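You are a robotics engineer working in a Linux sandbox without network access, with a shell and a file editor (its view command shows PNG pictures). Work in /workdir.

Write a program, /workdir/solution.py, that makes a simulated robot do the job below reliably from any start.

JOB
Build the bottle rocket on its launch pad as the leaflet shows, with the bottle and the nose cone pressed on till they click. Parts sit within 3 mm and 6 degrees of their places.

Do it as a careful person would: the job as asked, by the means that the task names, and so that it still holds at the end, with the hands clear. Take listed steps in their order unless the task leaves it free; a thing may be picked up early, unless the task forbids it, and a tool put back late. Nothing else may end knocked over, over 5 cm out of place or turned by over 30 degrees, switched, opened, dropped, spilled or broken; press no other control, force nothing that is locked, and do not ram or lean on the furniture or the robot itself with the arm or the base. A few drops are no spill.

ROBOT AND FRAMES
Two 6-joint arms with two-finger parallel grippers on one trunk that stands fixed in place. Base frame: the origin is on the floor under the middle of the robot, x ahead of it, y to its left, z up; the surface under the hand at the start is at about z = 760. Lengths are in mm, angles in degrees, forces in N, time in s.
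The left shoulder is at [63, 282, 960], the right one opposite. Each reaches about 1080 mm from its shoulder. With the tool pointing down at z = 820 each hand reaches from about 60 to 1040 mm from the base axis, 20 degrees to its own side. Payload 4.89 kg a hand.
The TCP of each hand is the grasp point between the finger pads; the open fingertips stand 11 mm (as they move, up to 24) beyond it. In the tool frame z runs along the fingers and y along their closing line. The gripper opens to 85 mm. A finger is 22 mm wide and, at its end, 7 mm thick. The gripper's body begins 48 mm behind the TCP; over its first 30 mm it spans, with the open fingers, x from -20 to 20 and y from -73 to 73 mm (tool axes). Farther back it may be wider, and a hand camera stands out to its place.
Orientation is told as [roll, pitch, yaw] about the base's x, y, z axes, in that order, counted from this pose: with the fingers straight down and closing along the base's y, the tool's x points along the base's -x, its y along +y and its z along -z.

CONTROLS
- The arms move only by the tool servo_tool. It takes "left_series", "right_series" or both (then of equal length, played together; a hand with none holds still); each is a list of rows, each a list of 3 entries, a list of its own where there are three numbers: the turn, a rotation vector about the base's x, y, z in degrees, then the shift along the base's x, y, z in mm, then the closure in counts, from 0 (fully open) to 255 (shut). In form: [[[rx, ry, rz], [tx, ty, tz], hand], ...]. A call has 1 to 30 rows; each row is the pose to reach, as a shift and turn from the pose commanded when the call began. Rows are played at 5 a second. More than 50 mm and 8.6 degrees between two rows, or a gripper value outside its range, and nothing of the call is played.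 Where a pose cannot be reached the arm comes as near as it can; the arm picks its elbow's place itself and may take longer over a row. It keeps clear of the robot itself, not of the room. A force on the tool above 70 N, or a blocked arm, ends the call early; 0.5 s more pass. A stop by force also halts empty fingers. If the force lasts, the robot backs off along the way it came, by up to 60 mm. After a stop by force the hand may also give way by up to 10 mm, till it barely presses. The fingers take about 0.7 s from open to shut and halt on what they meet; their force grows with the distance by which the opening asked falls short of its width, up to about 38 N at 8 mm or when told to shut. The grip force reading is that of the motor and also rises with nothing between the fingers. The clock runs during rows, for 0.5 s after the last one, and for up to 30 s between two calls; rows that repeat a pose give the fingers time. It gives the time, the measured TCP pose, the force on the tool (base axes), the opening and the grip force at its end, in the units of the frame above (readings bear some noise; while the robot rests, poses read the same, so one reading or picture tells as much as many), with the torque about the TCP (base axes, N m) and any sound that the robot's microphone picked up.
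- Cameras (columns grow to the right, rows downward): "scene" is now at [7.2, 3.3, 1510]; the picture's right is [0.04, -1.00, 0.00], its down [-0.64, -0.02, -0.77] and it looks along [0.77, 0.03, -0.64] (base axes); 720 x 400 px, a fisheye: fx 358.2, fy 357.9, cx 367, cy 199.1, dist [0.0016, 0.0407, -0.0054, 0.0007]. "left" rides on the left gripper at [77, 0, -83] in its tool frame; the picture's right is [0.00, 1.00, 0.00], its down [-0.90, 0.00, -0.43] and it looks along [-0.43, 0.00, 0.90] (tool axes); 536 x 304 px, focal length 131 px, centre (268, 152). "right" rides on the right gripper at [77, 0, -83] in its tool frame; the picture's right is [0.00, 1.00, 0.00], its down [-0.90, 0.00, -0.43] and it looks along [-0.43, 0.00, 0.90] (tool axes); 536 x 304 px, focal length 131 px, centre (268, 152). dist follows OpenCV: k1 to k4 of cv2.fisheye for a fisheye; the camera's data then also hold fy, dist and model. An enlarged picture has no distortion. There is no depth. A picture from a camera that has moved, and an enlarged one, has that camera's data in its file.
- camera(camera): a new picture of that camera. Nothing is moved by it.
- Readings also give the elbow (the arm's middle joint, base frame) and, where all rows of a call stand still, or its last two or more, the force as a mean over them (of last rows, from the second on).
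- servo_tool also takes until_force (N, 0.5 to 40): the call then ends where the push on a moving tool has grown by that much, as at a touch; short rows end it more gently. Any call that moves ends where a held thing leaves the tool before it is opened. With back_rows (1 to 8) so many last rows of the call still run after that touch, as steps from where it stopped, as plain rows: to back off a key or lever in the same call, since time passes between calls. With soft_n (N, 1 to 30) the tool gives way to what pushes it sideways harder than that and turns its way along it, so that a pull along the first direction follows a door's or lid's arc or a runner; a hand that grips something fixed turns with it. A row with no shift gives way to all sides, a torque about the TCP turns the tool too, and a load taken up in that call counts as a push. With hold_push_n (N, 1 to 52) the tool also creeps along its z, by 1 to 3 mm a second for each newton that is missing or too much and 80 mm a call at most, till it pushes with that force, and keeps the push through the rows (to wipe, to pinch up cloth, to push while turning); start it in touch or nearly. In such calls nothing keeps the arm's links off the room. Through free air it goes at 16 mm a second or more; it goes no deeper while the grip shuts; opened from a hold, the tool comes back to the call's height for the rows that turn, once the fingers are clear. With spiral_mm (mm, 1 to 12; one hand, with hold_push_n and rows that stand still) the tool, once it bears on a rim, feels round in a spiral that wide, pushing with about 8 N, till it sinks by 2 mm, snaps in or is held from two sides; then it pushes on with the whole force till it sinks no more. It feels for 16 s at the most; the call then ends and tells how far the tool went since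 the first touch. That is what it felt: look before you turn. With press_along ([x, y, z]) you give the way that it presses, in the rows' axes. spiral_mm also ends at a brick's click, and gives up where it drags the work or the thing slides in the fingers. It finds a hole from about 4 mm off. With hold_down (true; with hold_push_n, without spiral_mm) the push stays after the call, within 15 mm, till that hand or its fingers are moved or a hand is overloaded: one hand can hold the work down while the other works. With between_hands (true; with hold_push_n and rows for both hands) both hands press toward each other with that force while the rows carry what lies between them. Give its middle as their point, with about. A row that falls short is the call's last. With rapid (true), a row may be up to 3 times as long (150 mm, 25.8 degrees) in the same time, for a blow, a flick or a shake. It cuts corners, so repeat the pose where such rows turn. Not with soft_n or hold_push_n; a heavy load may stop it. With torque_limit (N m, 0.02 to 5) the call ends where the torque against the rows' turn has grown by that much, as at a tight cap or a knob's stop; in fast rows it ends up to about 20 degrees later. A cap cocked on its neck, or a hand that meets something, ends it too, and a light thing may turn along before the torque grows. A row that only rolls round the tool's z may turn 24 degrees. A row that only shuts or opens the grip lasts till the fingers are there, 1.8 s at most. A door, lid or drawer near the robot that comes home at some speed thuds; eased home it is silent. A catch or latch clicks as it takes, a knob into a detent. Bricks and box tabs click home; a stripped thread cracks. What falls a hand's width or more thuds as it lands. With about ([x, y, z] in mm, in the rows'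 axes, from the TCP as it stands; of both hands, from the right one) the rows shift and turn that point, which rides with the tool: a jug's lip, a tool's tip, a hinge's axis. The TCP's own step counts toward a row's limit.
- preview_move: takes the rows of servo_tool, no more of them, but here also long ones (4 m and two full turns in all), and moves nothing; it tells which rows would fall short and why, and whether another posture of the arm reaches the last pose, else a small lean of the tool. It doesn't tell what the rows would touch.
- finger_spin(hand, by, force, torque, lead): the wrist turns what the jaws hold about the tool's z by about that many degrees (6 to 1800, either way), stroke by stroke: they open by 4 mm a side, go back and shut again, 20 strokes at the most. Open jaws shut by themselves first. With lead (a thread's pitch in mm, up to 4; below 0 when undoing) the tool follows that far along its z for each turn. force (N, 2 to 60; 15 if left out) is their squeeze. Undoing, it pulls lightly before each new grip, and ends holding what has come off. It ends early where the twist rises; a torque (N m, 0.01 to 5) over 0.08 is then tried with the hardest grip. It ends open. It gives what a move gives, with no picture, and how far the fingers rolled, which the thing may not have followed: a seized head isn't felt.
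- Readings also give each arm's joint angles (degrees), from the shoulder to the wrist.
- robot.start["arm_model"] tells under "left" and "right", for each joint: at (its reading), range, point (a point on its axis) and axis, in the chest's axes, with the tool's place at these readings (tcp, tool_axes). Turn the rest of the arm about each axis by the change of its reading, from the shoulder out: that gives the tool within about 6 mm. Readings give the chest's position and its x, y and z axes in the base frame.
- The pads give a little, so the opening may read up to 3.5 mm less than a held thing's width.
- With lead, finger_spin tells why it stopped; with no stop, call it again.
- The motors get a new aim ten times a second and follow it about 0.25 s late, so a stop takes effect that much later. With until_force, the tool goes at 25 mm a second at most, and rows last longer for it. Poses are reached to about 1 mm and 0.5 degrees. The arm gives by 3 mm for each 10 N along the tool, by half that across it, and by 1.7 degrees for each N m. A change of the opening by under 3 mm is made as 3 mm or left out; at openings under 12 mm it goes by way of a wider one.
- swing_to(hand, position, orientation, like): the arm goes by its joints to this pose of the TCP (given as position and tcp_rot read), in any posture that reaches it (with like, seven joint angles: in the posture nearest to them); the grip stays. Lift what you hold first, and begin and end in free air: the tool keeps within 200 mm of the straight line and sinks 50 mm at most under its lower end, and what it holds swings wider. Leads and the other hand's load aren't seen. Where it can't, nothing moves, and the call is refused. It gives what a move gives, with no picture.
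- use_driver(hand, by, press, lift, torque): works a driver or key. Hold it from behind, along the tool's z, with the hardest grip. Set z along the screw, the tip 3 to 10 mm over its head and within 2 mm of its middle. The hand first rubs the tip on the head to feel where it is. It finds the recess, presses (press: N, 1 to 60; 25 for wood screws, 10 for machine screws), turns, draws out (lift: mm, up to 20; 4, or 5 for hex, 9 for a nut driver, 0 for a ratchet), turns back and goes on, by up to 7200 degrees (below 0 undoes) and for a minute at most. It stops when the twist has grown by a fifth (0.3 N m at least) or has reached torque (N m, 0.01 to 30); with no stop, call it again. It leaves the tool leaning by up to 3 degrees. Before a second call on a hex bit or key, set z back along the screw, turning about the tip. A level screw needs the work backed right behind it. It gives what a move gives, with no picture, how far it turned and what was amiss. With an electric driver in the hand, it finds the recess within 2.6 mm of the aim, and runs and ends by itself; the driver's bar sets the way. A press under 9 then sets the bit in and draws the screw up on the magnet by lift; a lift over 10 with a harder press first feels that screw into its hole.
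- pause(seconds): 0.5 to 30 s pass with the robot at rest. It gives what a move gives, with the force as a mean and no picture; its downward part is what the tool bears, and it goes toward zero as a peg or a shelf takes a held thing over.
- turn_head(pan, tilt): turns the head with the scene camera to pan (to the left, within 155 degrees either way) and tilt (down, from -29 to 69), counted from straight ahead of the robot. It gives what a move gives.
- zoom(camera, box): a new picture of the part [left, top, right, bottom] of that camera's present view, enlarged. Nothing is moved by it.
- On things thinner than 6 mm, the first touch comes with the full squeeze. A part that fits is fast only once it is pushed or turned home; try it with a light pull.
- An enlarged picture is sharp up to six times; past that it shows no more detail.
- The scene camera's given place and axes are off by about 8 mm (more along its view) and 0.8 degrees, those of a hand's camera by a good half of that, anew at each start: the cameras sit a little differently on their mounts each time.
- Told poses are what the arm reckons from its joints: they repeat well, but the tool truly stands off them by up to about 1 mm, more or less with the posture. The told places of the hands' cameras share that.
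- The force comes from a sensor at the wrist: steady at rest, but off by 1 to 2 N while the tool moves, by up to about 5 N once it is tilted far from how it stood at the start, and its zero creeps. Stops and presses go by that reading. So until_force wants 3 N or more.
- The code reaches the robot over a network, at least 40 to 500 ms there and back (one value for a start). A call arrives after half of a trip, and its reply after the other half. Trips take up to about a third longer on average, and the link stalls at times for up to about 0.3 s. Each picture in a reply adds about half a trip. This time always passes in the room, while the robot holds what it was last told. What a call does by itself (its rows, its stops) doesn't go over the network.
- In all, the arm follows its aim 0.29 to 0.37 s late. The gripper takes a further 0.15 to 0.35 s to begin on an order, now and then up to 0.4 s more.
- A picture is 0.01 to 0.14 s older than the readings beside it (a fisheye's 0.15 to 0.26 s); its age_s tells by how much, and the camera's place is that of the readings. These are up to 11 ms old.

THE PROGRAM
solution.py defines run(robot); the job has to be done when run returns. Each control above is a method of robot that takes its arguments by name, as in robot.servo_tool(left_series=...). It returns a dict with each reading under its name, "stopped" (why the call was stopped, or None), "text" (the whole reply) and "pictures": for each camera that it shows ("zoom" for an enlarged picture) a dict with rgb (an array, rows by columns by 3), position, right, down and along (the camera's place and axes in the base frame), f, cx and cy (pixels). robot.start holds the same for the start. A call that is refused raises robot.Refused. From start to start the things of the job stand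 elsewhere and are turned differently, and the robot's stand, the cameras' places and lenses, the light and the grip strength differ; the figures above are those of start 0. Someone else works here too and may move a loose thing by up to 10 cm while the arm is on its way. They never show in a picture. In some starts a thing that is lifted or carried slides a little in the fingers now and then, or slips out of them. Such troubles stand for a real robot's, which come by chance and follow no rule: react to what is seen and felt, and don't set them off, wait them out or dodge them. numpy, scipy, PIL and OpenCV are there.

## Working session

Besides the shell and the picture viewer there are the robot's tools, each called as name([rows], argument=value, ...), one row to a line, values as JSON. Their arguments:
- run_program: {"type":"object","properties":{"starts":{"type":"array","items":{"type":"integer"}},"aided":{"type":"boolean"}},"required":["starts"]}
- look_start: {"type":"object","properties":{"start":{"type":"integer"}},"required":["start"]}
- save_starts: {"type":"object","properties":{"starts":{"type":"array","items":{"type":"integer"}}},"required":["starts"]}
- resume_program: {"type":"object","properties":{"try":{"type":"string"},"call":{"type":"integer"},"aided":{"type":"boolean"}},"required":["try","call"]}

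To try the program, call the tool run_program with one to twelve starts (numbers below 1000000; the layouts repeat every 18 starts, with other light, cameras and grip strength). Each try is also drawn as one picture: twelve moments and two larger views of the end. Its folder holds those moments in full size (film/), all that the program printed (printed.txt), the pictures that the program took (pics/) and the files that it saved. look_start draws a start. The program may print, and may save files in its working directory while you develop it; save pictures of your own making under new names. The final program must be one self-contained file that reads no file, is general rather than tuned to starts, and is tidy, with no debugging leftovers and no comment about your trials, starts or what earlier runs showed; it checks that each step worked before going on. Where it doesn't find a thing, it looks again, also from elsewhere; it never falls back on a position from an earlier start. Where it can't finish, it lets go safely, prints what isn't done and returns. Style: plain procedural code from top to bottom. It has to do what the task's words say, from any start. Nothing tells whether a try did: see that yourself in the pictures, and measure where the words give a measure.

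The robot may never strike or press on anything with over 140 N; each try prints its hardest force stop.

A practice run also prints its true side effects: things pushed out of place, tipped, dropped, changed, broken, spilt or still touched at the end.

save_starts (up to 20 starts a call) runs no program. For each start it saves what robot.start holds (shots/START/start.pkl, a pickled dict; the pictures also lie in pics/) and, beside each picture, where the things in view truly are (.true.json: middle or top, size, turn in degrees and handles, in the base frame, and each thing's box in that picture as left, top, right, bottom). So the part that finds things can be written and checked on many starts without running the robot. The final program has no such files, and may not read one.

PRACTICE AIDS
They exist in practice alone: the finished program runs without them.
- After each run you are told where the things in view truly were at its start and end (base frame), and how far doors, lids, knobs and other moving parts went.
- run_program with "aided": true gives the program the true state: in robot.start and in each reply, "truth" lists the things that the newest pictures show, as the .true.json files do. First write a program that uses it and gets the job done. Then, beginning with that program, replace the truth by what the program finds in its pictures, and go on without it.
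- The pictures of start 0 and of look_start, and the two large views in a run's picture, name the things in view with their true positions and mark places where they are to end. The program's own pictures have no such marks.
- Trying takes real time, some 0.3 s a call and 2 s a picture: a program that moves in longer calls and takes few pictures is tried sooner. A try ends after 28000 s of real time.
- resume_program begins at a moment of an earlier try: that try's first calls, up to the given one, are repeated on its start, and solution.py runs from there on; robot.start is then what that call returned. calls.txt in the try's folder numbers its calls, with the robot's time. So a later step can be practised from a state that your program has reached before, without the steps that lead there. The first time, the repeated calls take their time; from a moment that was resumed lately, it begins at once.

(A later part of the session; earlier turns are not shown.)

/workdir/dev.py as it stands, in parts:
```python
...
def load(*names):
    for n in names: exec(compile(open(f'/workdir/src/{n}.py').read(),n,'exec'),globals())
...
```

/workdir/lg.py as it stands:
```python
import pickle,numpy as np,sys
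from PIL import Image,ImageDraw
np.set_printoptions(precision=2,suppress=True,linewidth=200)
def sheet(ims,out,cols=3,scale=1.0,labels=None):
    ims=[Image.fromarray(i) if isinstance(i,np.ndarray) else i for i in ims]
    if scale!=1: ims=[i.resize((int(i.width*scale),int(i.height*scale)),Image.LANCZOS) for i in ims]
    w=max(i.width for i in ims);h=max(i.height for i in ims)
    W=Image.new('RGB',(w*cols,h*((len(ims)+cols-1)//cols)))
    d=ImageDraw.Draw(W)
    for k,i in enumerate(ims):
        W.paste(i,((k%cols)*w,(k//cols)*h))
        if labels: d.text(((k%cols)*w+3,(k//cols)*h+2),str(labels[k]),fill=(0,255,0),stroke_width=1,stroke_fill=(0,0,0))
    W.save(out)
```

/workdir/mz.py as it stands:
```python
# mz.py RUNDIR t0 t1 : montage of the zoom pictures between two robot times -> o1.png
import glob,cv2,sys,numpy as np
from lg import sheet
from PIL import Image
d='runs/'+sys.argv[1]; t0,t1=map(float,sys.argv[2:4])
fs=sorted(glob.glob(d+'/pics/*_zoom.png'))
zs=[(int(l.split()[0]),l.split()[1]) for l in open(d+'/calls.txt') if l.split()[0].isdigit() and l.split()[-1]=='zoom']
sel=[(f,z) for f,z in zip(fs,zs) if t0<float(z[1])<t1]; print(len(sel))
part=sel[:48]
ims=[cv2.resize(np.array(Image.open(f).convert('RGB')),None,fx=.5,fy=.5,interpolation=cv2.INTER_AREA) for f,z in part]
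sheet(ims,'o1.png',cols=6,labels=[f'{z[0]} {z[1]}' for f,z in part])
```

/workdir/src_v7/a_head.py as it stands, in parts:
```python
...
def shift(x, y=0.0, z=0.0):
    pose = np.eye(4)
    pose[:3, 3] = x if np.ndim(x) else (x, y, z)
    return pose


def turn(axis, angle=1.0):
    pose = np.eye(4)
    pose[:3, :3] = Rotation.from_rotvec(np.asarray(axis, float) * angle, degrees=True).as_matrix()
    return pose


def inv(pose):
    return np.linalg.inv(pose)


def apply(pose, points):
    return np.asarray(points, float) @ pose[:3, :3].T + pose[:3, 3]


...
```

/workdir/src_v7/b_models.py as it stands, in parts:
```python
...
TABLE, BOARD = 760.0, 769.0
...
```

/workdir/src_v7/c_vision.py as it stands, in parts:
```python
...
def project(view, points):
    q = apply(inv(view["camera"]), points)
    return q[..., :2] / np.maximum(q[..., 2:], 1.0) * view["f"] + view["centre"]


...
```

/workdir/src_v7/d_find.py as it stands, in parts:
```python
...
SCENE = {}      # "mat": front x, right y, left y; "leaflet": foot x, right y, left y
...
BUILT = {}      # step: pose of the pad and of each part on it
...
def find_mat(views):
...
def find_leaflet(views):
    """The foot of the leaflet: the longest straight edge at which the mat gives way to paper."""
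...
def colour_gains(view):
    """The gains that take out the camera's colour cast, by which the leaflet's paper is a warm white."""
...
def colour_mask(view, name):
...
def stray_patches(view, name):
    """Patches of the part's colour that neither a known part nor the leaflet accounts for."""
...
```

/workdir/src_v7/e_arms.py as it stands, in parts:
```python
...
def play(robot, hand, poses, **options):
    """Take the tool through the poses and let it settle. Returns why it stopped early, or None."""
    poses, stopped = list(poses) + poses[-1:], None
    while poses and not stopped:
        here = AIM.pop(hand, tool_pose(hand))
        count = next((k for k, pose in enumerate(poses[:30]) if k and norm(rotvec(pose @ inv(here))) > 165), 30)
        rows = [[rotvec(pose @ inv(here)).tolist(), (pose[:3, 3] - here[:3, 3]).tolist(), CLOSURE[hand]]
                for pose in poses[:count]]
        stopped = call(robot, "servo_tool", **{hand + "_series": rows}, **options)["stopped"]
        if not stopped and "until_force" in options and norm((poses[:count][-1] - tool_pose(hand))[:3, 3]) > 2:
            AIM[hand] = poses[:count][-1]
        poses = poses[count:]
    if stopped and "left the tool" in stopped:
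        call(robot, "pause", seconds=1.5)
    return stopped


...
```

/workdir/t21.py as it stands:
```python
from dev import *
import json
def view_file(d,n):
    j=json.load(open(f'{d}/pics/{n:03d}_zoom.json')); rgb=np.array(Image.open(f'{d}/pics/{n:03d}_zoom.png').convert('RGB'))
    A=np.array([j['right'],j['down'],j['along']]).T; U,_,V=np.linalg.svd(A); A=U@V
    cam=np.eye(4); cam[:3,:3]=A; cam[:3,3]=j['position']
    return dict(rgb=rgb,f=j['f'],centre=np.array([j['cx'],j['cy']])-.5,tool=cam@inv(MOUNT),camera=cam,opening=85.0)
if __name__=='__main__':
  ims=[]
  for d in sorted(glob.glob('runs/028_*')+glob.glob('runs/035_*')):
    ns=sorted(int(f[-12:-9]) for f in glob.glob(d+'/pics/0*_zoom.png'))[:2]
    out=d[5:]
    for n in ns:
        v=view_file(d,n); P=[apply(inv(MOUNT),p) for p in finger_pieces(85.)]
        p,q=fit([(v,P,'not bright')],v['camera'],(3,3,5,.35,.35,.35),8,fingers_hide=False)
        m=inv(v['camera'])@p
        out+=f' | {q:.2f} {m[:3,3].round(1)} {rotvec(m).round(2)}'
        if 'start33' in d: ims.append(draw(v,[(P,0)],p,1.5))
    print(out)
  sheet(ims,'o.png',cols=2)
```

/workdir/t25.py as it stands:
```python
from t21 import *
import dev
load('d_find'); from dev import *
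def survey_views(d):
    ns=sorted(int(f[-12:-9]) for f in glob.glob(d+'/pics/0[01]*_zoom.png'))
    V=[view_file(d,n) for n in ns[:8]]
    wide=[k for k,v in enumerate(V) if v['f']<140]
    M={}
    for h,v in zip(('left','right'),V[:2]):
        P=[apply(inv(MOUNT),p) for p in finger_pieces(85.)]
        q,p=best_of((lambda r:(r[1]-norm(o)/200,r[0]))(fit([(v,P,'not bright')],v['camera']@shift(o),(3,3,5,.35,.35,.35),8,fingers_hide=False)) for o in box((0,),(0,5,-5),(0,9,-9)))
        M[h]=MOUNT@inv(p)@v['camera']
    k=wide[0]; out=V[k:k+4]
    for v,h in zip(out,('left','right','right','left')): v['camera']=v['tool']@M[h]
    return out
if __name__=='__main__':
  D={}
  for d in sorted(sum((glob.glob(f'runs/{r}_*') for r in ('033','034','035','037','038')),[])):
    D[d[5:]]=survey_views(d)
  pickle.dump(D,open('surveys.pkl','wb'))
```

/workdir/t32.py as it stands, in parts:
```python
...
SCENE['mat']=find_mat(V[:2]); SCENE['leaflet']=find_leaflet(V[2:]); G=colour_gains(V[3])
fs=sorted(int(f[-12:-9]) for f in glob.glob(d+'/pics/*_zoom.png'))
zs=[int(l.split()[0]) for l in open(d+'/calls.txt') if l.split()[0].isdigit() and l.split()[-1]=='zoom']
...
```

run_program(starts=[80,81,82,83,84,85,86,87,88,89,90,91])

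```text
start 80: the program ran to its end; ended at 193 s after 99 calls; force stops 0; side effects: none; picture: runs/045_start80/film.png
truly, at the start (base frame, mm): launch pad middle [679.0, -49.0, 802.0], turned -90.0 degrees; fin collar middle [828.0, 198.0, 782.0], turned 2.0 degrees; rocket fin middle [709.0, 222.0, 800.0], turned 6.0 degrees; rocket fin middle [714.0, 182.0, 800.0], turned 6.0 degrees; rocket fin middle [718.0, 143.0, 800.0], turned 6.0 degrees; rocket fin middle [722.0, 103.0, 800.0], turned 6.0 degrees; rocket bottle middle [707.0, -317.0, 794.0], turned 49.0 degrees; nose cone middle [678.0, -217.0, 805.0], turned -89.0 degrees; short bottle sleeve middle [675.0, 355.0, 804.0], turned -90.0 degrees; glue gun switch middle [715.0, -466.0, 846.0], turned to -12.0 degrees (shut -12.0, open 12.0); rocket second parts board middle [711.0, -254.0, 772.0], turned -89.0 degrees; rocket first parts board middle [674.0, 158.0, 770.0], turned -84.0 degrees; tall bottle sleeve middle [675.0, 485.0, 817.0], turned -90.0 degrees; plain bank tube middle [805.0, 360.0, 810.0], turned -90.0 degrees; hot glue stick middle [715.0, -536.0, 865.0], turned 0.0 degrees; hot glue gun middle [715.0, -496.0, 815.0], turned 90.0 degrees
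truly, at the end (base frame, mm): launch pad middle [679.0, -49.0, 802.0], turned -90.0 degrees; fin collar middle [779.0, 116.0, 790.0], turned -41.0 degrees; rocket fin middle [709.0, 222.0, 800.0], turned 6.0 degrees; rocket fin middle [714.0, 182.0, 800.0], turned 6.0 degrees; rocket fin middle [718.0, 143.0, 800.0], turned 6.0 degrees; rocket fin middle [720.0, 103.0, 800.0], turned 6.0 degrees; rocket bottle middle [707.0, -317.0, 794.0], turned 49.0 degrees; nose cone middle [678.0, -217.0, 805.0], turned -89.0 degrees; short bottle sleeve middle [675.0, 355.0, 804.0], turned -90.0 degrees; glue gun switch middle [715.0, -466.0, 846.0], turned to -12.0 degrees (shut -12.0, open 12.0); tall bottle sleeve middle [675.0, 485.0, 817.0], turned -90.0 degrees; rocket second parts board middle [711.0, -254.0, 772.0], turned -89.0 degrees; hot glue gun middle [715.0, -496.0, 815.0], turned 90.0 degrees; rocket first parts board middle [674.0, 158.0, 770.0], turned -84.0 degrees; plain bank tube middle [805.0, 360.0, 810.0], turned -90.0 degrees; hot glue stick middle [827.0, -495.0, 813.0], turned 61.0 degrees
truly, parts that move: glue gun switch turns from -12 (shut) to 12 (open) degrees: -12 at the start, -12 to -12 on the way, -12 at the end; glue gun trigger slides from 0 (shut) to 10 (open) mm: -0 at the start, -0 to -0 on the way, -0 at the end
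The collar has slipped out of the fingers.
Not done: collar, red fin on the left, red fin on the right, yellow fin in front, yellow fin at the back, bottle, cone

start 81: the program ran to its end; ended at 480 s after 261 calls; force stops 0; side effects: none; picture: runs/045_start81/film.png
truly, at the start (base frame, mm): launch pad middle [810.0, 50.0, 802.0], turned -90.0 degrees; fin collar middle [765.0, 187.0, 791.0], turned -59.0 degrees; rocket fin middle [850.0, 329.0, 800.0], turned -1.0 degrees; rocket fin middle [849.0, 289.0, 800.0], turned -1.0 degrees; rocket fin middle [848.0, 249.0, 800.0], turned -1.0 degrees; rocket fin middle [847.0, 209.0, 800.0], turned -1.0 degrees; rocket bottle middle [857.0, -105.0, 794.0], turned -119.0 degrees; nose cone middle [778.0, -117.0, 805.0], turned -90.0 degrees; short bottle sleeve middle [775.0, 455.0, 804.0], turned -90.0 degrees; rocket first parts board middle [807.0, 270.0, 770.0], turned -91.0 degrees; tall bottle sleeve middle [775.0, 585.0, 817.0], turned -90.0 degrees; glue gun switch middle [815.0, -366.0, 846.0], turned to -12.0 degrees (shut -12.0, open 12.0); rocket second parts board middle [810.0, -155.0, 772.0], turned -90.0 degrees; plain bank tube middle [905.0, 460.0, 810.0], turned -90.0 degrees; hot glue stick middle [815.0, -436.0, 865.0], turned 0.0 degrees; hot glue gun middle [815.0, -396.0, 815.0], turned 90.0 degrees
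truly, at the end (base frame, mm): launch pad middle [809.0, 49.0, 802.0], turned -93.0 degrees; fin collar middle [809.0, 49.0, 812.0], turned -90.0 degrees; rocket fin middle [810.0, 97.0, 824.0], turned 90.0 degrees; rocket fin middle [761.0, 49.0, 824.0], turned 180.0 degrees; rocket fin middle [809.0, 1.0, 824.0], turned -90.0 degrees; rocket fin middle [857.0, 49.0, 824.0], turned 0.0 degrees; rocket bottle middle [809.0, 49.0, 892.0], turned -143.0 degrees; nose cone middle [809.0, 49.0, 979.0], turned -75.0 degrees; glue gun switch middle [815.0, -366.0, 846.0], turned to -12.0 degrees (shut -12.0, open 12.0); short bottle sleeve middle [775.0, 455.0, 804.0], turned -90.0 degrees; hot glue gun middle [815.0, -396.0, 815.0], turned 90.0 degrees; rocket first parts board middle [807.0, 270.0, 770.0], turned -91.0 degrees; tall bottle sleeve middle [775.0, 585.0, 817.0], turned -90.0 degrees; rocket second parts board middle [810.0, -155.0, 772.0], turned -90.0 degrees
truly, parts that move: glue gun switch turns from -12 (shut) to 12 (open) degrees: -12 at the start, -12 to -12 on the way, -12 at the end; glue gun trigger slides from 0 (shut) to 10 (open) mm: -0 at the start, -0 to -0 on the way, -0 at the end
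The rocket is built.

start 82: the program ran to its end; ended at 534 s after 328 calls; force stops 0; side effects: none; picture: runs/045_start82/film.png
truly, at the start (base frame, mm): launch pad middle [771.0, -43.0, 802.0], turned -97.0 degrees; fin collar middle [767.0, 155.0, 791.0], turned -90.0 degrees; rocket fin middle [852.0, 215.0, 800.0], turned 0.0 degrees; rocket fin middle [852.0, 175.0, 800.0], turned 0.0 degrees; rocket fin middle [852.0, 135.0, 800.0], turned 0.0 degrees; rocket fin middle [852.0, 95.0, 800.0], turned 0.0 degrees; rocket bottle middle [771.0, -316.0, 795.0], turned 132.0 degrees; nose cone middle [778.0, -217.0, 805.0], turned -90.0 degrees; short bottle sleeve middle [775.0, 355.0, 804.0], turned -90.0 degrees; rocket first parts board middle [810.0, 155.0, 770.0], turned -90.0 degrees; tall bottle sleeve middle [775.0, 485.0, 817.0], turned -90.0 degrees
truly, at the end (base frame, mm): launch pad middle [771.0, -43.0, 802.0], turned -97.0 degrees; fin collar middle [771.0, -43.0, 812.0], turned -90.0 degrees; rocket fin middle [771.0, 5.0, 824.0], turned 90.0 degrees; rocket fin middle [724.0, -43.0, 824.0], turned -180.0 degrees; rocket fin middle [772.0, -91.0, 824.0], turned -90.0 degrees; rocket fin middle [819.0, -43.0, 824.0], turned 0.0 degrees; rocket bottle middle [771.0, -43.0, 892.0], turned 175.0 degrees; nose cone middle [771.0, -43.0, 979.0], turned -66.0 degrees; short bottle sleeve middle [775.0, 355.0, 804.0], turned -90.0 degrees; tall bottle sleeve middle [775.0, 485.0, 817.0], turned -90.0 degrees; glue gun switch middle [815.0, -466.0, 846.0], turned to -12.0 degrees (shut -12.0, open 12.0); rocket second parts board middle [810.0, -255.0, 772.0], turned -90.0 degrees; hot glue stick middle [815.0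, -536.0, 865.0], turned 0.0 degrees; hot glue gun middle [815.0, -496.0, 815.0], turned 90.0 degrees; glue gun trigger middle [815.0, -505.0, 804.0], slid to -0.0 (shut 0.0, open 10.0); rocket first parts board middle [801.0, 153.0, 770.0], turned -80.0 degrees
truly, parts that move: glue gun switch turns from -12 (shut) to 12 (open) degrees: -12 at the start, -12 to -12 on the way, -12 at the end; glue gun trigger slides from 0 (shut) to 10 (open) mm: -0 at the start, -0 to -0 on the way, -0 at the end
The red fin has slipped out of the fingers.
The rocket is built.

start 83: the program ran to its end; ended at 465 s after 258 calls; force stops 0; side effects: none; picture: runs/045_start83/film.png
truly, at the start (base frame, mm): launch pad middle [789.0, 117.0, 802.0], turned -90.0 degrees; fin collar middle [716.0, 266.0, 791.0], turned 101.0 degrees; rocket fin middle [802.0, 346.0, 800.0], turned 1.0 degrees; rocket fin middle [803.0, 306.0, 800.0], turned 1.0 degrees; rocket fin middle [803.0, 266.0, 800.0], turned 1.0 degrees; rocket fin middle [804.0, 226.0, 800.0], turned 1.0 degrees; rocket bottle middle [802.0, -74.0, 794.0], turned -146.0 degrees; nose cone middle [726.0, -94.0, 805.0], turned -90.0 degrees; rocket second parts board middle [758.0, -132.0, 772.0], turned -90.0 degrees; glue gun switch middle [765.0, -316.0, 846.0], turned to -12.0 degrees (shut -12.0, open 12.0); short bottle sleeve middle [725.0, 505.0, 804.0], turned -90.0 degrees; rocket first parts board middle [761.0, 286.0, 770.0], turned -89.0 degrees; hot glue stick middle [765.0, -386.0, 865.0], turned 0.0 degrees; hot glue gun middle [765.0, -346.0, 815.0], turned 90.0 degrees; glue gun trigger middle [765.0, -355.0, 804.0], slid to -0.0 (shut 0.0, open 10.0); tall bottle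 sleeve middle [725.0, 635.0, 817.0], turned -90.0 degrees
truly, at the end (base frame, mm): launch pad middle [790.0, 117.0, 802.0], turned -89.0 degrees; fin collar middle [790.0, 117.0, 812.0], turned 90.0 degrees; rocket fin middle [791.0, 70.0, 824.0], turned -90.0 degrees; rocket fin middle [742.0, 117.0, 824.0], turned -180.0 degrees; rocket fin middle [790.0, 165.0, 824.0], turned 90.0 degrees; rocket fin middle [838.0, 118.0, 824.0], turned 0.0 degrees; rocket bottle middle [790.0, 117.0, 892.0], turned -122.0 degrees; nose cone middle [790.0, 117.0, 979.0], turned -75.0 degrees; glue gun switch middle [765.0, -316.0, 846.0], turned to -12.0 degrees (shut -12.0, open 12.0); hot glue gun middle [765.0, -346.0, 815.0], turned 90.0 degrees; glue gun trigger middle [765.0, -355.0, 804.0], slid to -0.0 (shut 0.0, open 10.0); short bottle sleeve middle [725.0, 505.0, 804.0], turned -90.0 degrees; rocket first parts board middle [761.0, 287.0, 770.0], turned -89.0 degrees; rocket second parts board middle [758.0, -132.0, 772.0], turned -90.0 degrees; hot glue stick middle [877.0, -345.0, 813.0], turned 61.0 degrees; tall bottle sleeve middle [725.0, 635.0, 817.0], turned -90.0 degrees
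truly, parts that move: glue gun switch turns from -12 (shut) to 12 (open) degrees: -12 at the start, -12 to -12 on the way, -12 at the end; glue gun trigger slides from 0 (shut) to 10 (open) mm: -0 at the start, -0 to -0 on the way, -0 at the end
The rocket is built.

start 84: the program ran to its end; ended at 464 s after 244 calls; force stops 0; side effects: none; picture: runs/045_start84/film.png
truly, at the start (base frame, mm): launch pad middle [849.0, -51.0, 802.0], turned -74.0 degrees; fin collar middle [818.0, 140.0, 791.0], turned -87.0 degrees; rocket fin middle [899.0, 205.0, 800.0], turned 3.0 degrees; rocket fin middle [901.0, 165.0, 800.0], turned 3.0 degrees; rocket fin middle [904.0, 125.0, 800.0], turned 3.0 degrees; rocket fin middle [906.0, 85.0, 800.0], turned 3.0 degrees; rocket bottle middle [920.0, -263.0, 795.0], turned 10.0 degrees; nose cone middle [830.0, -238.0, 805.0], turned -94.0 degrees; short bottle sleeve middle [825.0, 355.0, 804.0], turned -90.0 degrees
truly, at the end (base frame, mm): launch pad middle [849.0, -52.0, 802.0], turned -76.0 degrees; fin collar middle [849.0, -52.0, 812.0], turned -90.0 degrees; rocket fin middle [849.0, -4.0, 824.0], turned 90.0 degrees; rocket fin middle [801.0, -52.0, 824.0], turned -180.0 degrees; rocket fin middle [848.0, -100.0, 824.0], turned -90.0 degrees; rocket fin middle [896.0, -52.0, 824.0], turned 0.0 degrees; rocket bottle middle [849.0, -52.0, 892.0], turned 173.0 degrees; nose cone middle [849.0, -52.0, 979.0], turned -79.0 degrees; short bottle sleeve middle [825.0, 355.0, 804.0], turned -90.0 degrees; tall bottle sleeve middle [825.0, 485.0, 817.0], turned -90.0 degrees; glue gun switch middle [865.0, -466.0, 846.0], turned to -12.0 degrees (shut -12.0, open 12.0); rocket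 second parts board middle [860.0, -278.0, 772.0], turned -94.0 degrees; hot glue stick middle [865.0, -536.0, 865.0], turned 0.0 degrees; hot glue gun middle [865.0, -496.0, 815.0], turned 90.0 degrees
truly, parts that move: glue gun switch turns from -12 (shut) to 12 (open) degrees: -12 at the start, -12 to -12 on the way, -12 at the end; glue gun trigger slides from 0 (shut) to 10 (open) mm: -0 at the start, -0 to -0 on the way, -0 at the end
The rocket is built.

start 85: the program ran to its end; ended at 530 s after 258 calls; force stops 0; side effects: none; picture: runs/045_start85/film.png
truly, at the start (base frame, mm): launch pad middle [757.0, -19.0, 802.0], turned -101.0 degrees; fin collar middle [717.0, 205.0, 791.0], turned -90.0 degrees; rocket fin middle [802.0, 265.0, 800.0], turned 0.0 degrees; rocket fin middle [802.0, 225.0, 800.0], turned 0.0 degrees; rocket fin middle [802.0, 185.0, 800.0], turned 0.0 degrees; rocket fin middle [802.0, 145.0, 800.0], turned 0.0 degrees; rocket bottle middle [835.0, -206.0, 794.0], turned 32.0 degrees; nose cone middle [728.0, -167.0, 805.0], turned -90.0 degrees; glue gun switch middle [765.0, -416.0, 846.0], turned to -12.0 degrees (shut -12.0, open 12.0); short bottle sleeve middle [725.0, 405.0, 804.0], turned -90.0 degrees; rocket first parts board middle [760.0, 205.0, 770.0], turned -90.0 degrees; hot glue stick middle [765.0, -486.0, 865.0], turned 0.0 degrees; rocket second parts board middle [760.0, -205.0, 772.0], turned -90.0 degrees; hot glue gun middle [765.0, -446.0, 815.0], turned 90.0 degrees
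truly, at the end (base frame, mm): launch pad middle [757.0, -19.0, 802.0], turned -103.0 degrees; fin collar middle [757.0, -20.0, 812.0], turned -88.0 degrees; rocket fin middle [756.0, 28.0, 824.0], turned 92.0 degrees; rocket fin middle [710.0, -21.0, 824.0], turned -178.0 degrees; rocket fin middle [759.0, -67.0, 824.0], turned -88.0 degrees; rocket fin middle [805.0, -18.0, 824.0], turned 2.0 degrees; rocket bottle middle [757.0, -20.0, 892.0], turned -130.0 degrees; nose cone middle [757.0, -20.0, 979.0], turned -87.0 degrees; short bottle sleeve middle [725.0, 405.0, 804.0], turned -90.0 degrees; glue gun switch middle [765.0, -416.0, 846.0], turned to -12.0 degrees (shut -12.0, open 12.0); hot glue stick middle [765.0, -486.0, 865.0], turned 0.0 degrees; hot glue gun middle [765.0, -446.0, 815.0], turned 90.0 degrees; tall bottle sleeve middle [725.0, 535.0, 817.0], turned -90.0 degrees; rocket second parts board middle [760.0, -205.0, 772.0], turned -90.0 degrees; rocket first parts board middle [760.0, 205.0, 770.0], turned -90.0 degrees; plain bank tube middle [855.0, 410.0, 810.0], turned -90.0 degrees
truly, parts that move: glue gun switch turns from -12 (shut) to 12 (open) degrees: -12 at the start, -12 to -12 on the way, -12 at the end; glue gun trigger slides from 0 (shut) to 10 (open) mm: -0 at the start, -0 to -0 on the way, -0 at the end
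The rocket is built.

start 86: the program ran to its end; ended at 452 s after 249 calls; force stops 0; side effects: none; picture: runs/045_start86/film.png
truly, at the start (base frame, mm): launch pad middle [772.0, -51.0, 802.0], turned -83.0 degrees; fin collar middle [762.0, 131.0, 791.0], turned 31.0 degrees; rocket fin middle [858.0, 196.0, 800.0], turned -10.0 degrees; rocket fin middle [851.0, 156.0, 800.0], turned -10.0 degrees; rocket fin middle [844.0, 117.0, 800.0], turned -10.0 degrees; rocket fin middle [837.0, 77.0, 800.0], turned -10.0 degrees; rocket bottle middle [859.0, -248.0, 794.0], turned -124.0 degrees; nose cone middle [775.0, -246.0, 805.0], turned -85.0 degrees; short bottle sleeve middle [775.0, 355.0, 804.0], turned -90.0 degrees; rocket first parts board middle [806.0, 144.0, 770.0], turned -100.0 degrees; tall bottle sleeve middle [775.0, 485.0, 817.0], turned -90.0 degrees; rocket second parts board middle [810.0, -281.0, 772.0], turned -85.0 degrees; glue gun switch middle [815.0, -466.0, 846.0], turned to -12.0 degrees (shut -12.0, open 12.0)
truly, at the end (base frame, mm): launch pad middle [772.0, -51.0, 802.0], turned -83.0 degrees; fin collar middle [772.0, -51.0, 812.0], turned 0.0 degrees; rocket fin middle [772.0, -3.0, 824.0], turned 90.0 degrees; rocket fin middle [724.0, -51.0, 824.0], turned -180.0 degrees; rocket fin middle [772.0, -98.0, 824.0], turned -90.0 degrees; rocket fin middle [820.0, -51.0, 824.0], turned 0.0 degrees; rocket bottle middle [772.0, -51.0, 892.0], turned -142.0 degrees; nose cone middle [772.0, -51.0, 979.0], turned -70.0 degrees; short bottle sleeve middle [775.0, 355.0, 804.0], turned -90.0 degrees; tall bottle sleeve middle [775.0, 485.0, 817.0], turned -90.0 degrees; glue gun switch middle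 [815.0, -466.0, 846.0], turned to -12.0 degrees (shut -12.0, open 12.0); rocket second parts board middle [810.0, -281.0, 772.0], turned -85.0 degrees; hot glue gun middle [815.0, -496.0, 815.0], turned 90.0 degrees; glue gun trigger middle [815.0, -505.0, 804.0], slid to -0.0 (shut 0.0, open 10.0); rocket first parts board middle [806.0, 144.0, 770.0], turned -100.0 degrees; plain bank tube middle [905.0, 360.0, 810.0], turned -90.0 degrees
truly, parts that move: glue gun switch turns from -12 (shut) to 12 (open) degrees: -12 at the start, -12 to -12 on the way, -12 at the end; glue gun trigger slides from 0 (shut) to 10 (open) mm: -0 at the start, -0 to -0 on the way, -0 at the end
The rocket is built.

start 87: the program ran to its end; ended at 556 s after 316 calls; force stops 0; side effects: none; picture: runs/045_start87/film.png
truly, at the start (base frame, mm): launch pad middle [718.0, 24.0, 802.0], turned -81.0 degrees; fin collar middle [662.0, 222.0, 791.0], turned -95.0 degrees; rocket fin middle [751.0, 275.0, 800.0], turned -5.0 degrees; rocket fin middle [748.0, 235.0, 800.0], turned -5.0 degrees; rocket fin middle [744.0, 195.0, 800.0], turned -5.0 degrees; rocket fin middle [741.0, 155.0, 800.0], turned -5.0 degrees; rocket bottle middle [775.0, -178.0, 794.0], turned -32.0 degrees; nose cone middle [676.0, -192.0, 805.0], turned -89.0 degrees; rocket first parts board middle [704.0, 219.0, 770.0], turned -95.0 degrees; short bottle sleeve middle [675.0, 405.0, 804.0], turned -90.0 degrees; rocket second parts board middle [708.0, -230.0, 772.0], turned -89.0 degrees; glue gun switch middle [715.0, -416.0, 846.0], turned to -12.0 degrees (shut -12.0, open 12.0); tall bottle sleeve middle [675.0, 535.0, 817.0], turned -90.0 degrees; hot glue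 stick middle [715.0, -486.0, 865.0], turned 0.0 degrees; plain bank tube middle [805.0, 410.0, 810.0], turned -90.0 degrees
truly, at the end (base frame, mm): launch pad middle [717.0, 24.0, 802.0], turned -79.0 degrees; fin collar middle [717.0, 24.0, 812.0], turned -90.0 degrees; rocket fin middle [717.0, 72.0, 824.0], turned 90.0 degrees; rocket fin middle [669.0, 23.0, 824.0], turned -180.0 degrees; rocket fin middle [717.0, -24.0, 824.0], turned -90.0 degrees; rocket fin middle [765.0, 24.0, 824.0], turned 0.0 degrees; rocket bottle middle [717.0, 24.0, 892.0], turned -118.0 degrees; nose cone middle [717.0, 24.0, 979.0], turned -71.0 degrees; short bottle sleeve middle [675.0, 405.0, 804.0], turned -90.0 degrees; glue gun switch middle [715.0, -416.0, 846.0], turned to -12.0 degrees (shut -12.0, open 12.0); hot glue stick middle [715.0, -486.0, 865.0], turned 0.0 degrees; hot glue gun middle [715.0, -446.0, 815.0], turned 90.0 degrees; glue gun trigger middle [715.0, -455.0, 804.0], slid to -0.0 (shut 0.0, open 10.0); tall bottle sleeve middle [675.0, 535.0, 817.0], turned -90.0 degrees; rocket second parts board middle [708.0, -230.0, 772.0], turned -89.0 degrees; rocket first parts board middle [704.0, 218.0, 770.0], turned -95.0 degrees
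truly, parts that move: glue gun switch turns from -12 (shut) to 12 (open) degrees: -12 at the start, -12 to -12 on the way, -12 at the end; glue gun trigger slides from 0 (shut) to 10 (open) mm: -0 at the start, -0 to -0 on the way, -0 at the end
The yellow fin has slipped out of the fingers.
The rocket is built.

start 88: the program ran to its end; ended at 417 s after 249 calls; force stops 0; side effects: none; picture: runs/045_start88/film.png
truly, at the start (base frame, mm): launch pad middle [746.0, 123.0, 802.0], turned -97.0 degrees; fin collar middle [717.0, 305.0, 791.0], turned -90.0 degrees; rocket fin middle [802.0, 365.0, 800.0], turned 0.0 degrees; rocket fin middle [802.0, 325.0, 800.0], turned 0.0 degrees; rocket fin middle [802.0, 285.0, 800.0], turned 0.0 degrees; rocket fin middle [802.0, 245.0, 800.0], turned 0.0 degrees; rocket bottle middle [798.0, -59.0, 794.0], turned 170.0 degrees; nose cone middle [724.0, -72.0, 805.0], turned -94.0 degrees; glue gun switch middle [765.0, -316.0, 846.0], turned to -12.0 degrees (shut -12.0, open 12.0); short bottle sleeve middle [725.0, 505.0, 804.0], turned -90.0 degrees; rocket first parts board middle [760.0, 305.0, 770.0], turned -90.0 degrees; rocket second parts board middle [753.0, -112.0, 772.0], turned -94.0 degrees; hot glue stick middle [765.0, -386.0, 865.0], turned 0.0 degrees; hot glue gun middle [765.0, -346.0, 815.0], turned 90.0 degrees; glue gun trigger middle [765.0, -355.0, 804.0], slid to -0.0 (shut 0.0, open 10.0); tall bottle sleeve middle [725.0, 635.0, 817.0], turned -90.0 degrees
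truly, at the end (base frame, mm): launch pad middle [746.0, 123.0, 802.0], turned -97.0 degrees; fin collar middle [745.0, 122.0, 812.0], turned -89.0 degrees; rocket fin middle [744.0, 170.0, 824.0], turned 91.0 degrees; rocket fin middle [698.0, 122.0, 824.0], turned -179.0 degrees; rocket fin middle [746.0, 75.0, 824.0], turned -89.0 degrees; rocket fin middle [793.0, 123.0, 824.0], turned 1.0 degrees; rocket bottle middle [745.0, 122.0, 892.0], turned -103.0 degrees; nose cone middle [745.0, 122.0, 979.0], turned -78.0 degrees; glue gun switch middle [765.0, -316.0, 846.0], turned to -12.0 degrees (shut -12.0, open 12.0); hot glue gun middle [765.0, -346.0, 815.0], turned 90.0 degrees; glue gun trigger middle [765.0, -355.0, 804.0], slid to -0.0 (shut 0.0, open 10.0); short bottle sleeve middle [725.0, 505.0, 804.0], turned -90.0 degrees; rocket first parts board middle [760.0, 305.0, 770.0], turned -90.0 degrees; rocket second parts board middle [753.0, -111.0, 772.0], turned -94.0 degrees; hot glue stick middle [877.0, -345.0, 813.0], turned 61.0 degrees; tall bottle sleeve middle [725.0, 635.0, 817.0], turned -90.0 degrees
truly, parts that move: glue gun switch turns from -12 (shut) to 12 (open) degrees: -12 at the start, -12 to -12 on the way, -12 at the end; glue gun trigger slides from 0 (shut) to 10 (open) mm: -0 at the start, -0 to -0 on the way, -0 at the end
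The rocket is built.

start 89: the program ran to its end; ended at 517 s after 250 calls; force stops 0; side effects: none; picture: runs/045_start89/film.png
truly, at the start (base frame, mm): launch pad middle [854.0, 35.0, 802.0], turned -107.0 degrees; fin collar middle [818.0, 284.0, 791.0], turned -164.0 degrees; rocket fin middle [898.0, 324.0, 800.0], turned 4.0 degrees; rocket fin middle [901.0, 284.0, 800.0], turned 4.0 degrees; rocket fin middle [903.0, 244.0, 800.0], turned 4.0 degrees; rocket fin middle [906.0, 204.0, 800.0], turned 4.0 degrees; rocket bottle middle [857.0, -222.0, 795.0], turned 81.0 degrees; nose cone middle [820.0, -122.0, 805.0], turned -86.0 degrees; short bottle sleeve middle [825.0, 455.0, 804.0], turned -90.0 degrees; glue gun switch middle [865.0, -366.0, 846.0], turned to -12.0 degrees (shut -12.0, open 12.0); tall bottle sleeve middle [825.0, 585.0, 817.0], turned -90.0 degrees; hot glue gun middle [865.0, -396.0, 815.0], turned 90.0 degrees; rocket second parts board middle [855.0, -158.0, 772.0], turned -86.0 degrees; rocket first parts board middle [860.0, 262.0, 770.0], turned -86.0 degrees
truly, at the end (base frame, mm): launch pad middle [856.0, 34.0, 802.0], turned -109.0 degrees; fin collar middle [856.0, 34.0, 812.0], turned 180.0 degrees; rocket fin middle [857.0, 82.0, 824.0], turned 90.0 degrees; rocket fin middle [809.0, 34.0, 824.0], turned 180.0 degrees; rocket fin middle [856.0, -14.0, 824.0], turned -90.0 degrees; rocket fin middle [904.0, 33.0, 824.0], turned 0.0 degrees; rocket bottle middle [856.0, 34.0, 892.0], turned -153.0 degrees; nose cone middle [856.0, 34.0, 979.0], turned -86.0 degrees; glue gun switch middle [865.0, -366.0, 846.0], turned to -12.0 degrees (shut -12.0, open 12.0); short bottle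 sleeve middle [825.0, 455.0, 804.0], turned -90.0 degrees; hot glue stick middle [865.0, -436.0, 865.0], turned 0.0 degrees; hot glue gun middle [865.0, -396.0, 815.0], turned 90.0 degrees; rocket first parts board middle [860.0, 261.0, 770.0], turned -87.0 degrees; tall bottle sleeve middle [825.0, 585.0, 817.0], turned -90.0 degrees; rocket second parts board middle [855.0, -158.0, 772.0], turned -86.0 degrees
truly, parts that move: glue gun switch turns from -12 (shut) to 12 (open) degrees: -12 at the start, -12 to -12 on the way, -12 at the end; glue gun trigger slides from 0 (shut) to 10 (open) mm: -0 at the start, -0 to -0 on the way, -0 at the end
The rocket is built.

start 90: the program ran to its end; ended at 424 s after 240 calls; force stops 0; side effects: none; picture: runs/045_start90/film.png
truly, at the start (base frame, mm): launch pad middle [871.0, 57.0, 802.0], turned -82.0 degrees; fin collar middle [811.0, 206.0, 791.0], turned 140.0 degrees; rocket fin middle [881.0, 324.0, 800.0], turned 5.0 degrees; rocket fin middle [884.0, 284.0, 800.0], turned 5.0 degrees; rocket fin middle [888.0, 244.0, 800.0], turned 5.0 degrees; rocket fin middle [891.0, 204.0, 800.0], turned 5.0 degrees; rocket bottle middle [839.0, -219.0, 794.0], turned 4.0 degrees; nose cone middle [828.0, -117.0, 805.0], turned -90.0 degrees; short bottle sleeve middle [825.0, 455.0, 804.0], turned -90.0 degrees; rocket first parts board middle [845.0, 260.0, 770.0], turned -85.0 degrees; tall bottle sleeve middle [825.0, 585.0, 817.0], turned -90.0 degrees; plain bank tube middle [955.0, 460.0, 810.0], turned -90.0 degrees
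truly, at the end (base frame, mm): launch pad middle [871.0, 57.0, 802.0], turned -82.0 degrees; fin collar middle [870.0, 56.0, 812.0], turned 91.0 degrees; rocket fin middle [870.0, 104.0, 824.0], turned 91.0 degrees; rocket fin middle [823.0, 56.0, 824.0], turned -179.0 degrees; rocket fin middle [871.0, 9.0, 824.0], turned -89.0 degrees; rocket fin middle [918.0, 57.0, 824.0], turned 1.0 degrees; rocket bottle middle [870.0, 56.0, 892.0], turned -133.0 degrees; nose cone middle [870.0, 56.0, 979.0], turned -90.0 degrees; glue gun switch middle [865.0, -366.0, 846.0], turned to -12.0 degrees (shut -12.0, open 12.0); short bottle sleeve middle [825.0, 455.0, 804.0], turned -90.0 degrees; hot glue gun middle [865.0, -396.0, 815.0], turned 90.0 degrees; glue gun trigger middle [865.0, -405.0, 804.0], slid to -0.0 (shut 0.0, open 10.0); rocket first parts board middle [845.0, 260.0, 770.0], turned -85.0 degrees; tall bottle sleeve middle [825.0, 585.0, 817.0], turned -90.0 degrees; rocket second parts board middle [860.0, -155.0, 772.0], turned -90.0 degrees
truly, parts that move: glue gun switch turns from -12 (shut) to 12 (open) degrees: -12 at the start, -12 to -12 on the way, -12 at the end; glue gun trigger slides from 0 (shut) to 10 (open) mm: -0 at the start, -0 to -0 on the way, -0 at the end
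The rocket is built.

start 91: the program ran to its end; ended at 444 s after 246 calls; force stops 0; side effects: none; picture: runs/045_start91/film.png
truly, at the start (base frame, mm): launch pad middle [853.0, 47.0, 802.0], turned -85.0 degrees; fin collar middle [818.0, 245.0, 791.0], turned -88.0 degrees; rocket fin middle [901.0, 308.0, 800.0], turned 2.0 degrees; rocket fin middle [902.0, 268.0, 800.0], turned 2.0 degrees; rocket fin middle [904.0, 228.0, 800.0], turned 2.0 degrees; rocket fin middle [905.0, 189.0, 800.0], turned 2.0 degrees; rocket bottle middle [859.0, -209.0, 794.0], turned 50.0 degrees; nose cone middle [828.0, -117.0, 805.0], turned -90.0 degrees; short bottle sleeve middle [825.0, 455.0, 804.0], turned -90.0 degrees; tall bottle sleeve middle [825.0, 585.0, 817.0], turned -90.0 degrees; rocket first parts board middle [861.0, 247.0, 770.0], turned -88.0 degrees; glue gun switch middle [865.0, -366.0, 846.0], turned to -12.0 degrees (shut -12.0, open 12.0); rocket second parts board middle [860.0, -155.0, 772.0], turned -90.0 degrees
truly, at the end (base frame, mm): launch pad middle [854.0, 47.0, 802.0], turned -86.0 degrees; fin collar middle [854.0, 47.0, 812.0], turned -90.0 degrees; rocket fin middle [854.0, 95.0, 824.0], turned 90.0 degrees; rocket fin middle [806.0, 46.0, 824.0], turned -180.0 degrees; rocket fin middle [854.0, -1.0, 824.0], turned -90.0 degrees; rocket fin middle [902.0, 47.0, 824.0], turned 0.0 degrees; rocket bottle middle [854.0, 47.0, 892.0], turned -133.0 degrees; nose cone middle [854.0, 47.0, 979.0], turned -89.0 degrees; glue gun switch middle [865.0, -366.0, 846.0], turned to -12.0 degrees (shut -12.0, open 12.0); short bottle sleeve middle [825.0, 455.0, 804.0], turned -90.0 degrees; hot glue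 stick middle [865.0, -436.0, 865.0], turned 0.0 degrees; hot glue gun middle [865.0, -396.0, 815.0], turned 90.0 degrees; glue gun trigger middle [865.0, -405.0, 804.0], slid to -0.0 (shut 0.0, open 10.0); rocket first parts board middle [861.0, 247.0, 770.0], turned -88.0 degrees; tall bottle sleeve middle [825.0, 585.0, 817.0], turned -90.0 degrees; rocket second parts board middle [860.0, -155.0, 772.0], turned -90.0 degrees
truly, parts that move: glue gun switch turns from -12 (shut) to 12 (open) degrees: -12 at the start, -12 to -12 on the way, -12 at the end; glue gun trigger slides from 0 (shut) to 10 (open) mm: -0 at the start, -0 to -0 on the way, -0 at the end
The rocket is built.
```

```bash
cd /workdir && python mz.py 045_start80 20 200; tr '\n' ';' < runs/045_start80/calls.txt | sed 's/servo_tool/s/g; s/ s / /g' | cut -c1-1800
```

```text
36
1 1.7 s;2 1.9 zoom;3 3.8 s;4 4.0 zoom;5 4.5 zoom;6 4.8 zoom;7 7.5 s;8 7.6 zoom;9 10.6 s;10 10.8 zoom;11 11.2 zoom;12 11.5 zoom;13 12.3 zoom;14 13.2 zoom;15 13.7 zoom;16 14.0 zoom;17 14.3 zoom;18 17.0 s;19 19.1 s;20 21.7 s;21 24.0 s;22 24.2 zoom;23 25.4 s;24 27.8 s;25 27.9 zoom;26 29.2 s;27 31.5 s;28 33.4 s;29 35.0 s;30 37.0 s;31 39.1 pause;32 41.5 s;33 43.3 s;34 43.4 zoom;35 43.6 zoom;36 43.8 zoom;37 44.0 zoom;38 44.2 zoom;39 48.3 s;40 48.4 zoom;41 49.1 zoom;42 53.1 s;43 53.2 zoom;44 56.7 s;45 56.8 zoom;46 62.0 s;47 62.2 zoom;48 67.0 s;49 67.1 zoom;50 71.2 s;51 71.3 zoom;52 76.9 s;53 77.1 zoom;54 77.7 zoom;55 83.9 s;56 86.5 s;57 86.7 zoom;58 90.6 s;59 90.7 zoom;60 95.3 s;61 95.5 zoom;62 99.4 s;63 99.6 zoom;64 106.0 s;65 106.1 zoom;66 110.1 s;67 110.3 zoom;68 115.5 s;69 117.1 s;70 117.4 zoom;71 123.7 s;72 123.8 zoom;73 124.4 zoom;74 130.5 s;75 132.7 s;76 132.8 zoom;77 138.9 s;78 139.0 zoom;79 143.6 s;80 143.8 zoom;81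 146.2 s;82 146.3 zoom;83 150.3 s;84 150.5 zoom;85 155.5 s;86 159.3 s;87 159.4 zoom;88 163.5 s;89 163.6 zoom;90 168.2 s;91 172.6 s;92 172.7 zoom;93 175.9 s;94 176.1 zoom;95 180.2 s;96 180.3 zoom;97 187.1 s;98 187.2 zoom;99 192.6 s;
```

View /workdir/o1.png

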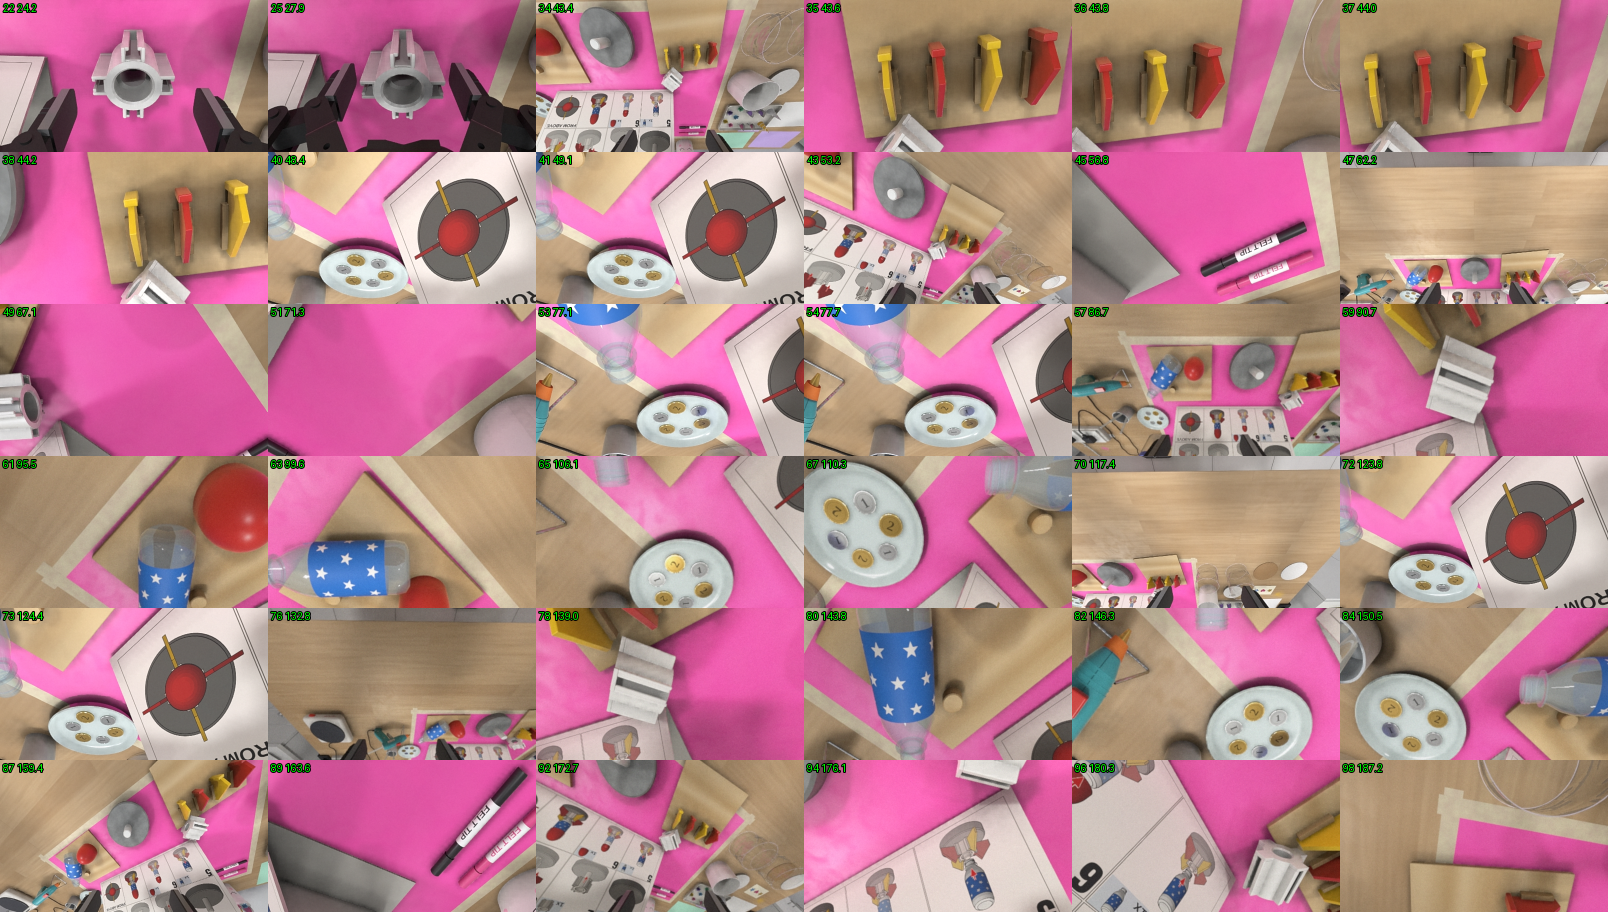

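```bash
cd /workdir && cat > rp.py <<'EOF'
# offline replay helpers for a final-build run
from t25 import *
import dev
load('d_find'); from dev import *
class Run:
    def __init__(s,d):
        s.d=d='runs/'+d; V=survey_views(d); s.M={'left':inv(V[3]['tool'])@V[3]['camera'],'right':inv(V[2]['tool'])@V[2]['camera']}
        SCENE.clear(); SCENE['mat']=find_mat(V[:2]); SCENE['leaflet']=find_leaflet(V[2:]); s.G={'left':colour_gains(V[3]),'right':colour_gains(V[2])}; s.V=V
        s.fs=sorted(int(f[-12:-9]) for f in glob.glob(d+'/pics/*_zoom.png'))
        s.zs=[int(l.split()[0]) for l in open(d+'/calls.txt') if l.split()[0].isdigit() and l.split()[-1]=='zoom']
    def view(s,c,h='left'):
        v=view_file(s.d,s.fs[s.zs.index(c)]); v['camera']=v['tool']@s.M[h]; v['rgb']=np.clip(v['rgb']*s.G[h],0,255).astype(np.uint8); return v
EOF
cat > t33.py <<'EOF'
from rp import *
R=Run('045_start80'); print(SCENE)
BUILT['pad']=shift(679,-49,760)
ims=[];labs=[]
for c,h in ((34,'left'),(43,'left'),(57,'right'),(59,'right'),(78,'right'),(87,'left'),(92,'right'),(96,'right'),(94,'right')):
    v=R.view(c,h); im=v['rgb'].copy(); m=colour_mask(v,'collar'); im[m>0]=im[m>0]*(0.4,1,0.4)
    P=stray_patches(v,'collar'); cv2.drawContours(im,[p[:,None] for p in P],-1,(0,0,255),1)
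    f,r,l=SCENE['leaflet']; page=apply(shift(f,0,TABLE)@turn(Y,30),[(0,r,0),(0,l,0),(0,l,290),(0,r,290)])
    cv2.polylines(im,[project(v,page).astype(np.int32)],True,(255,255,0))
    ims.append(im); labs.append(str(c))
sheet(ims,'o.png',cols=3,labels=labs)
EOF
python t33.py
```

```text
{'mat': (np.float64(632.0156193584316), np.float64(-385.0607083050909), np.float64(287.17886609966456)), 'leaflet': (np.float64(825.0156193584316), np.float64(-302.0607083050909), np.float64(123.93929169490912))}
```

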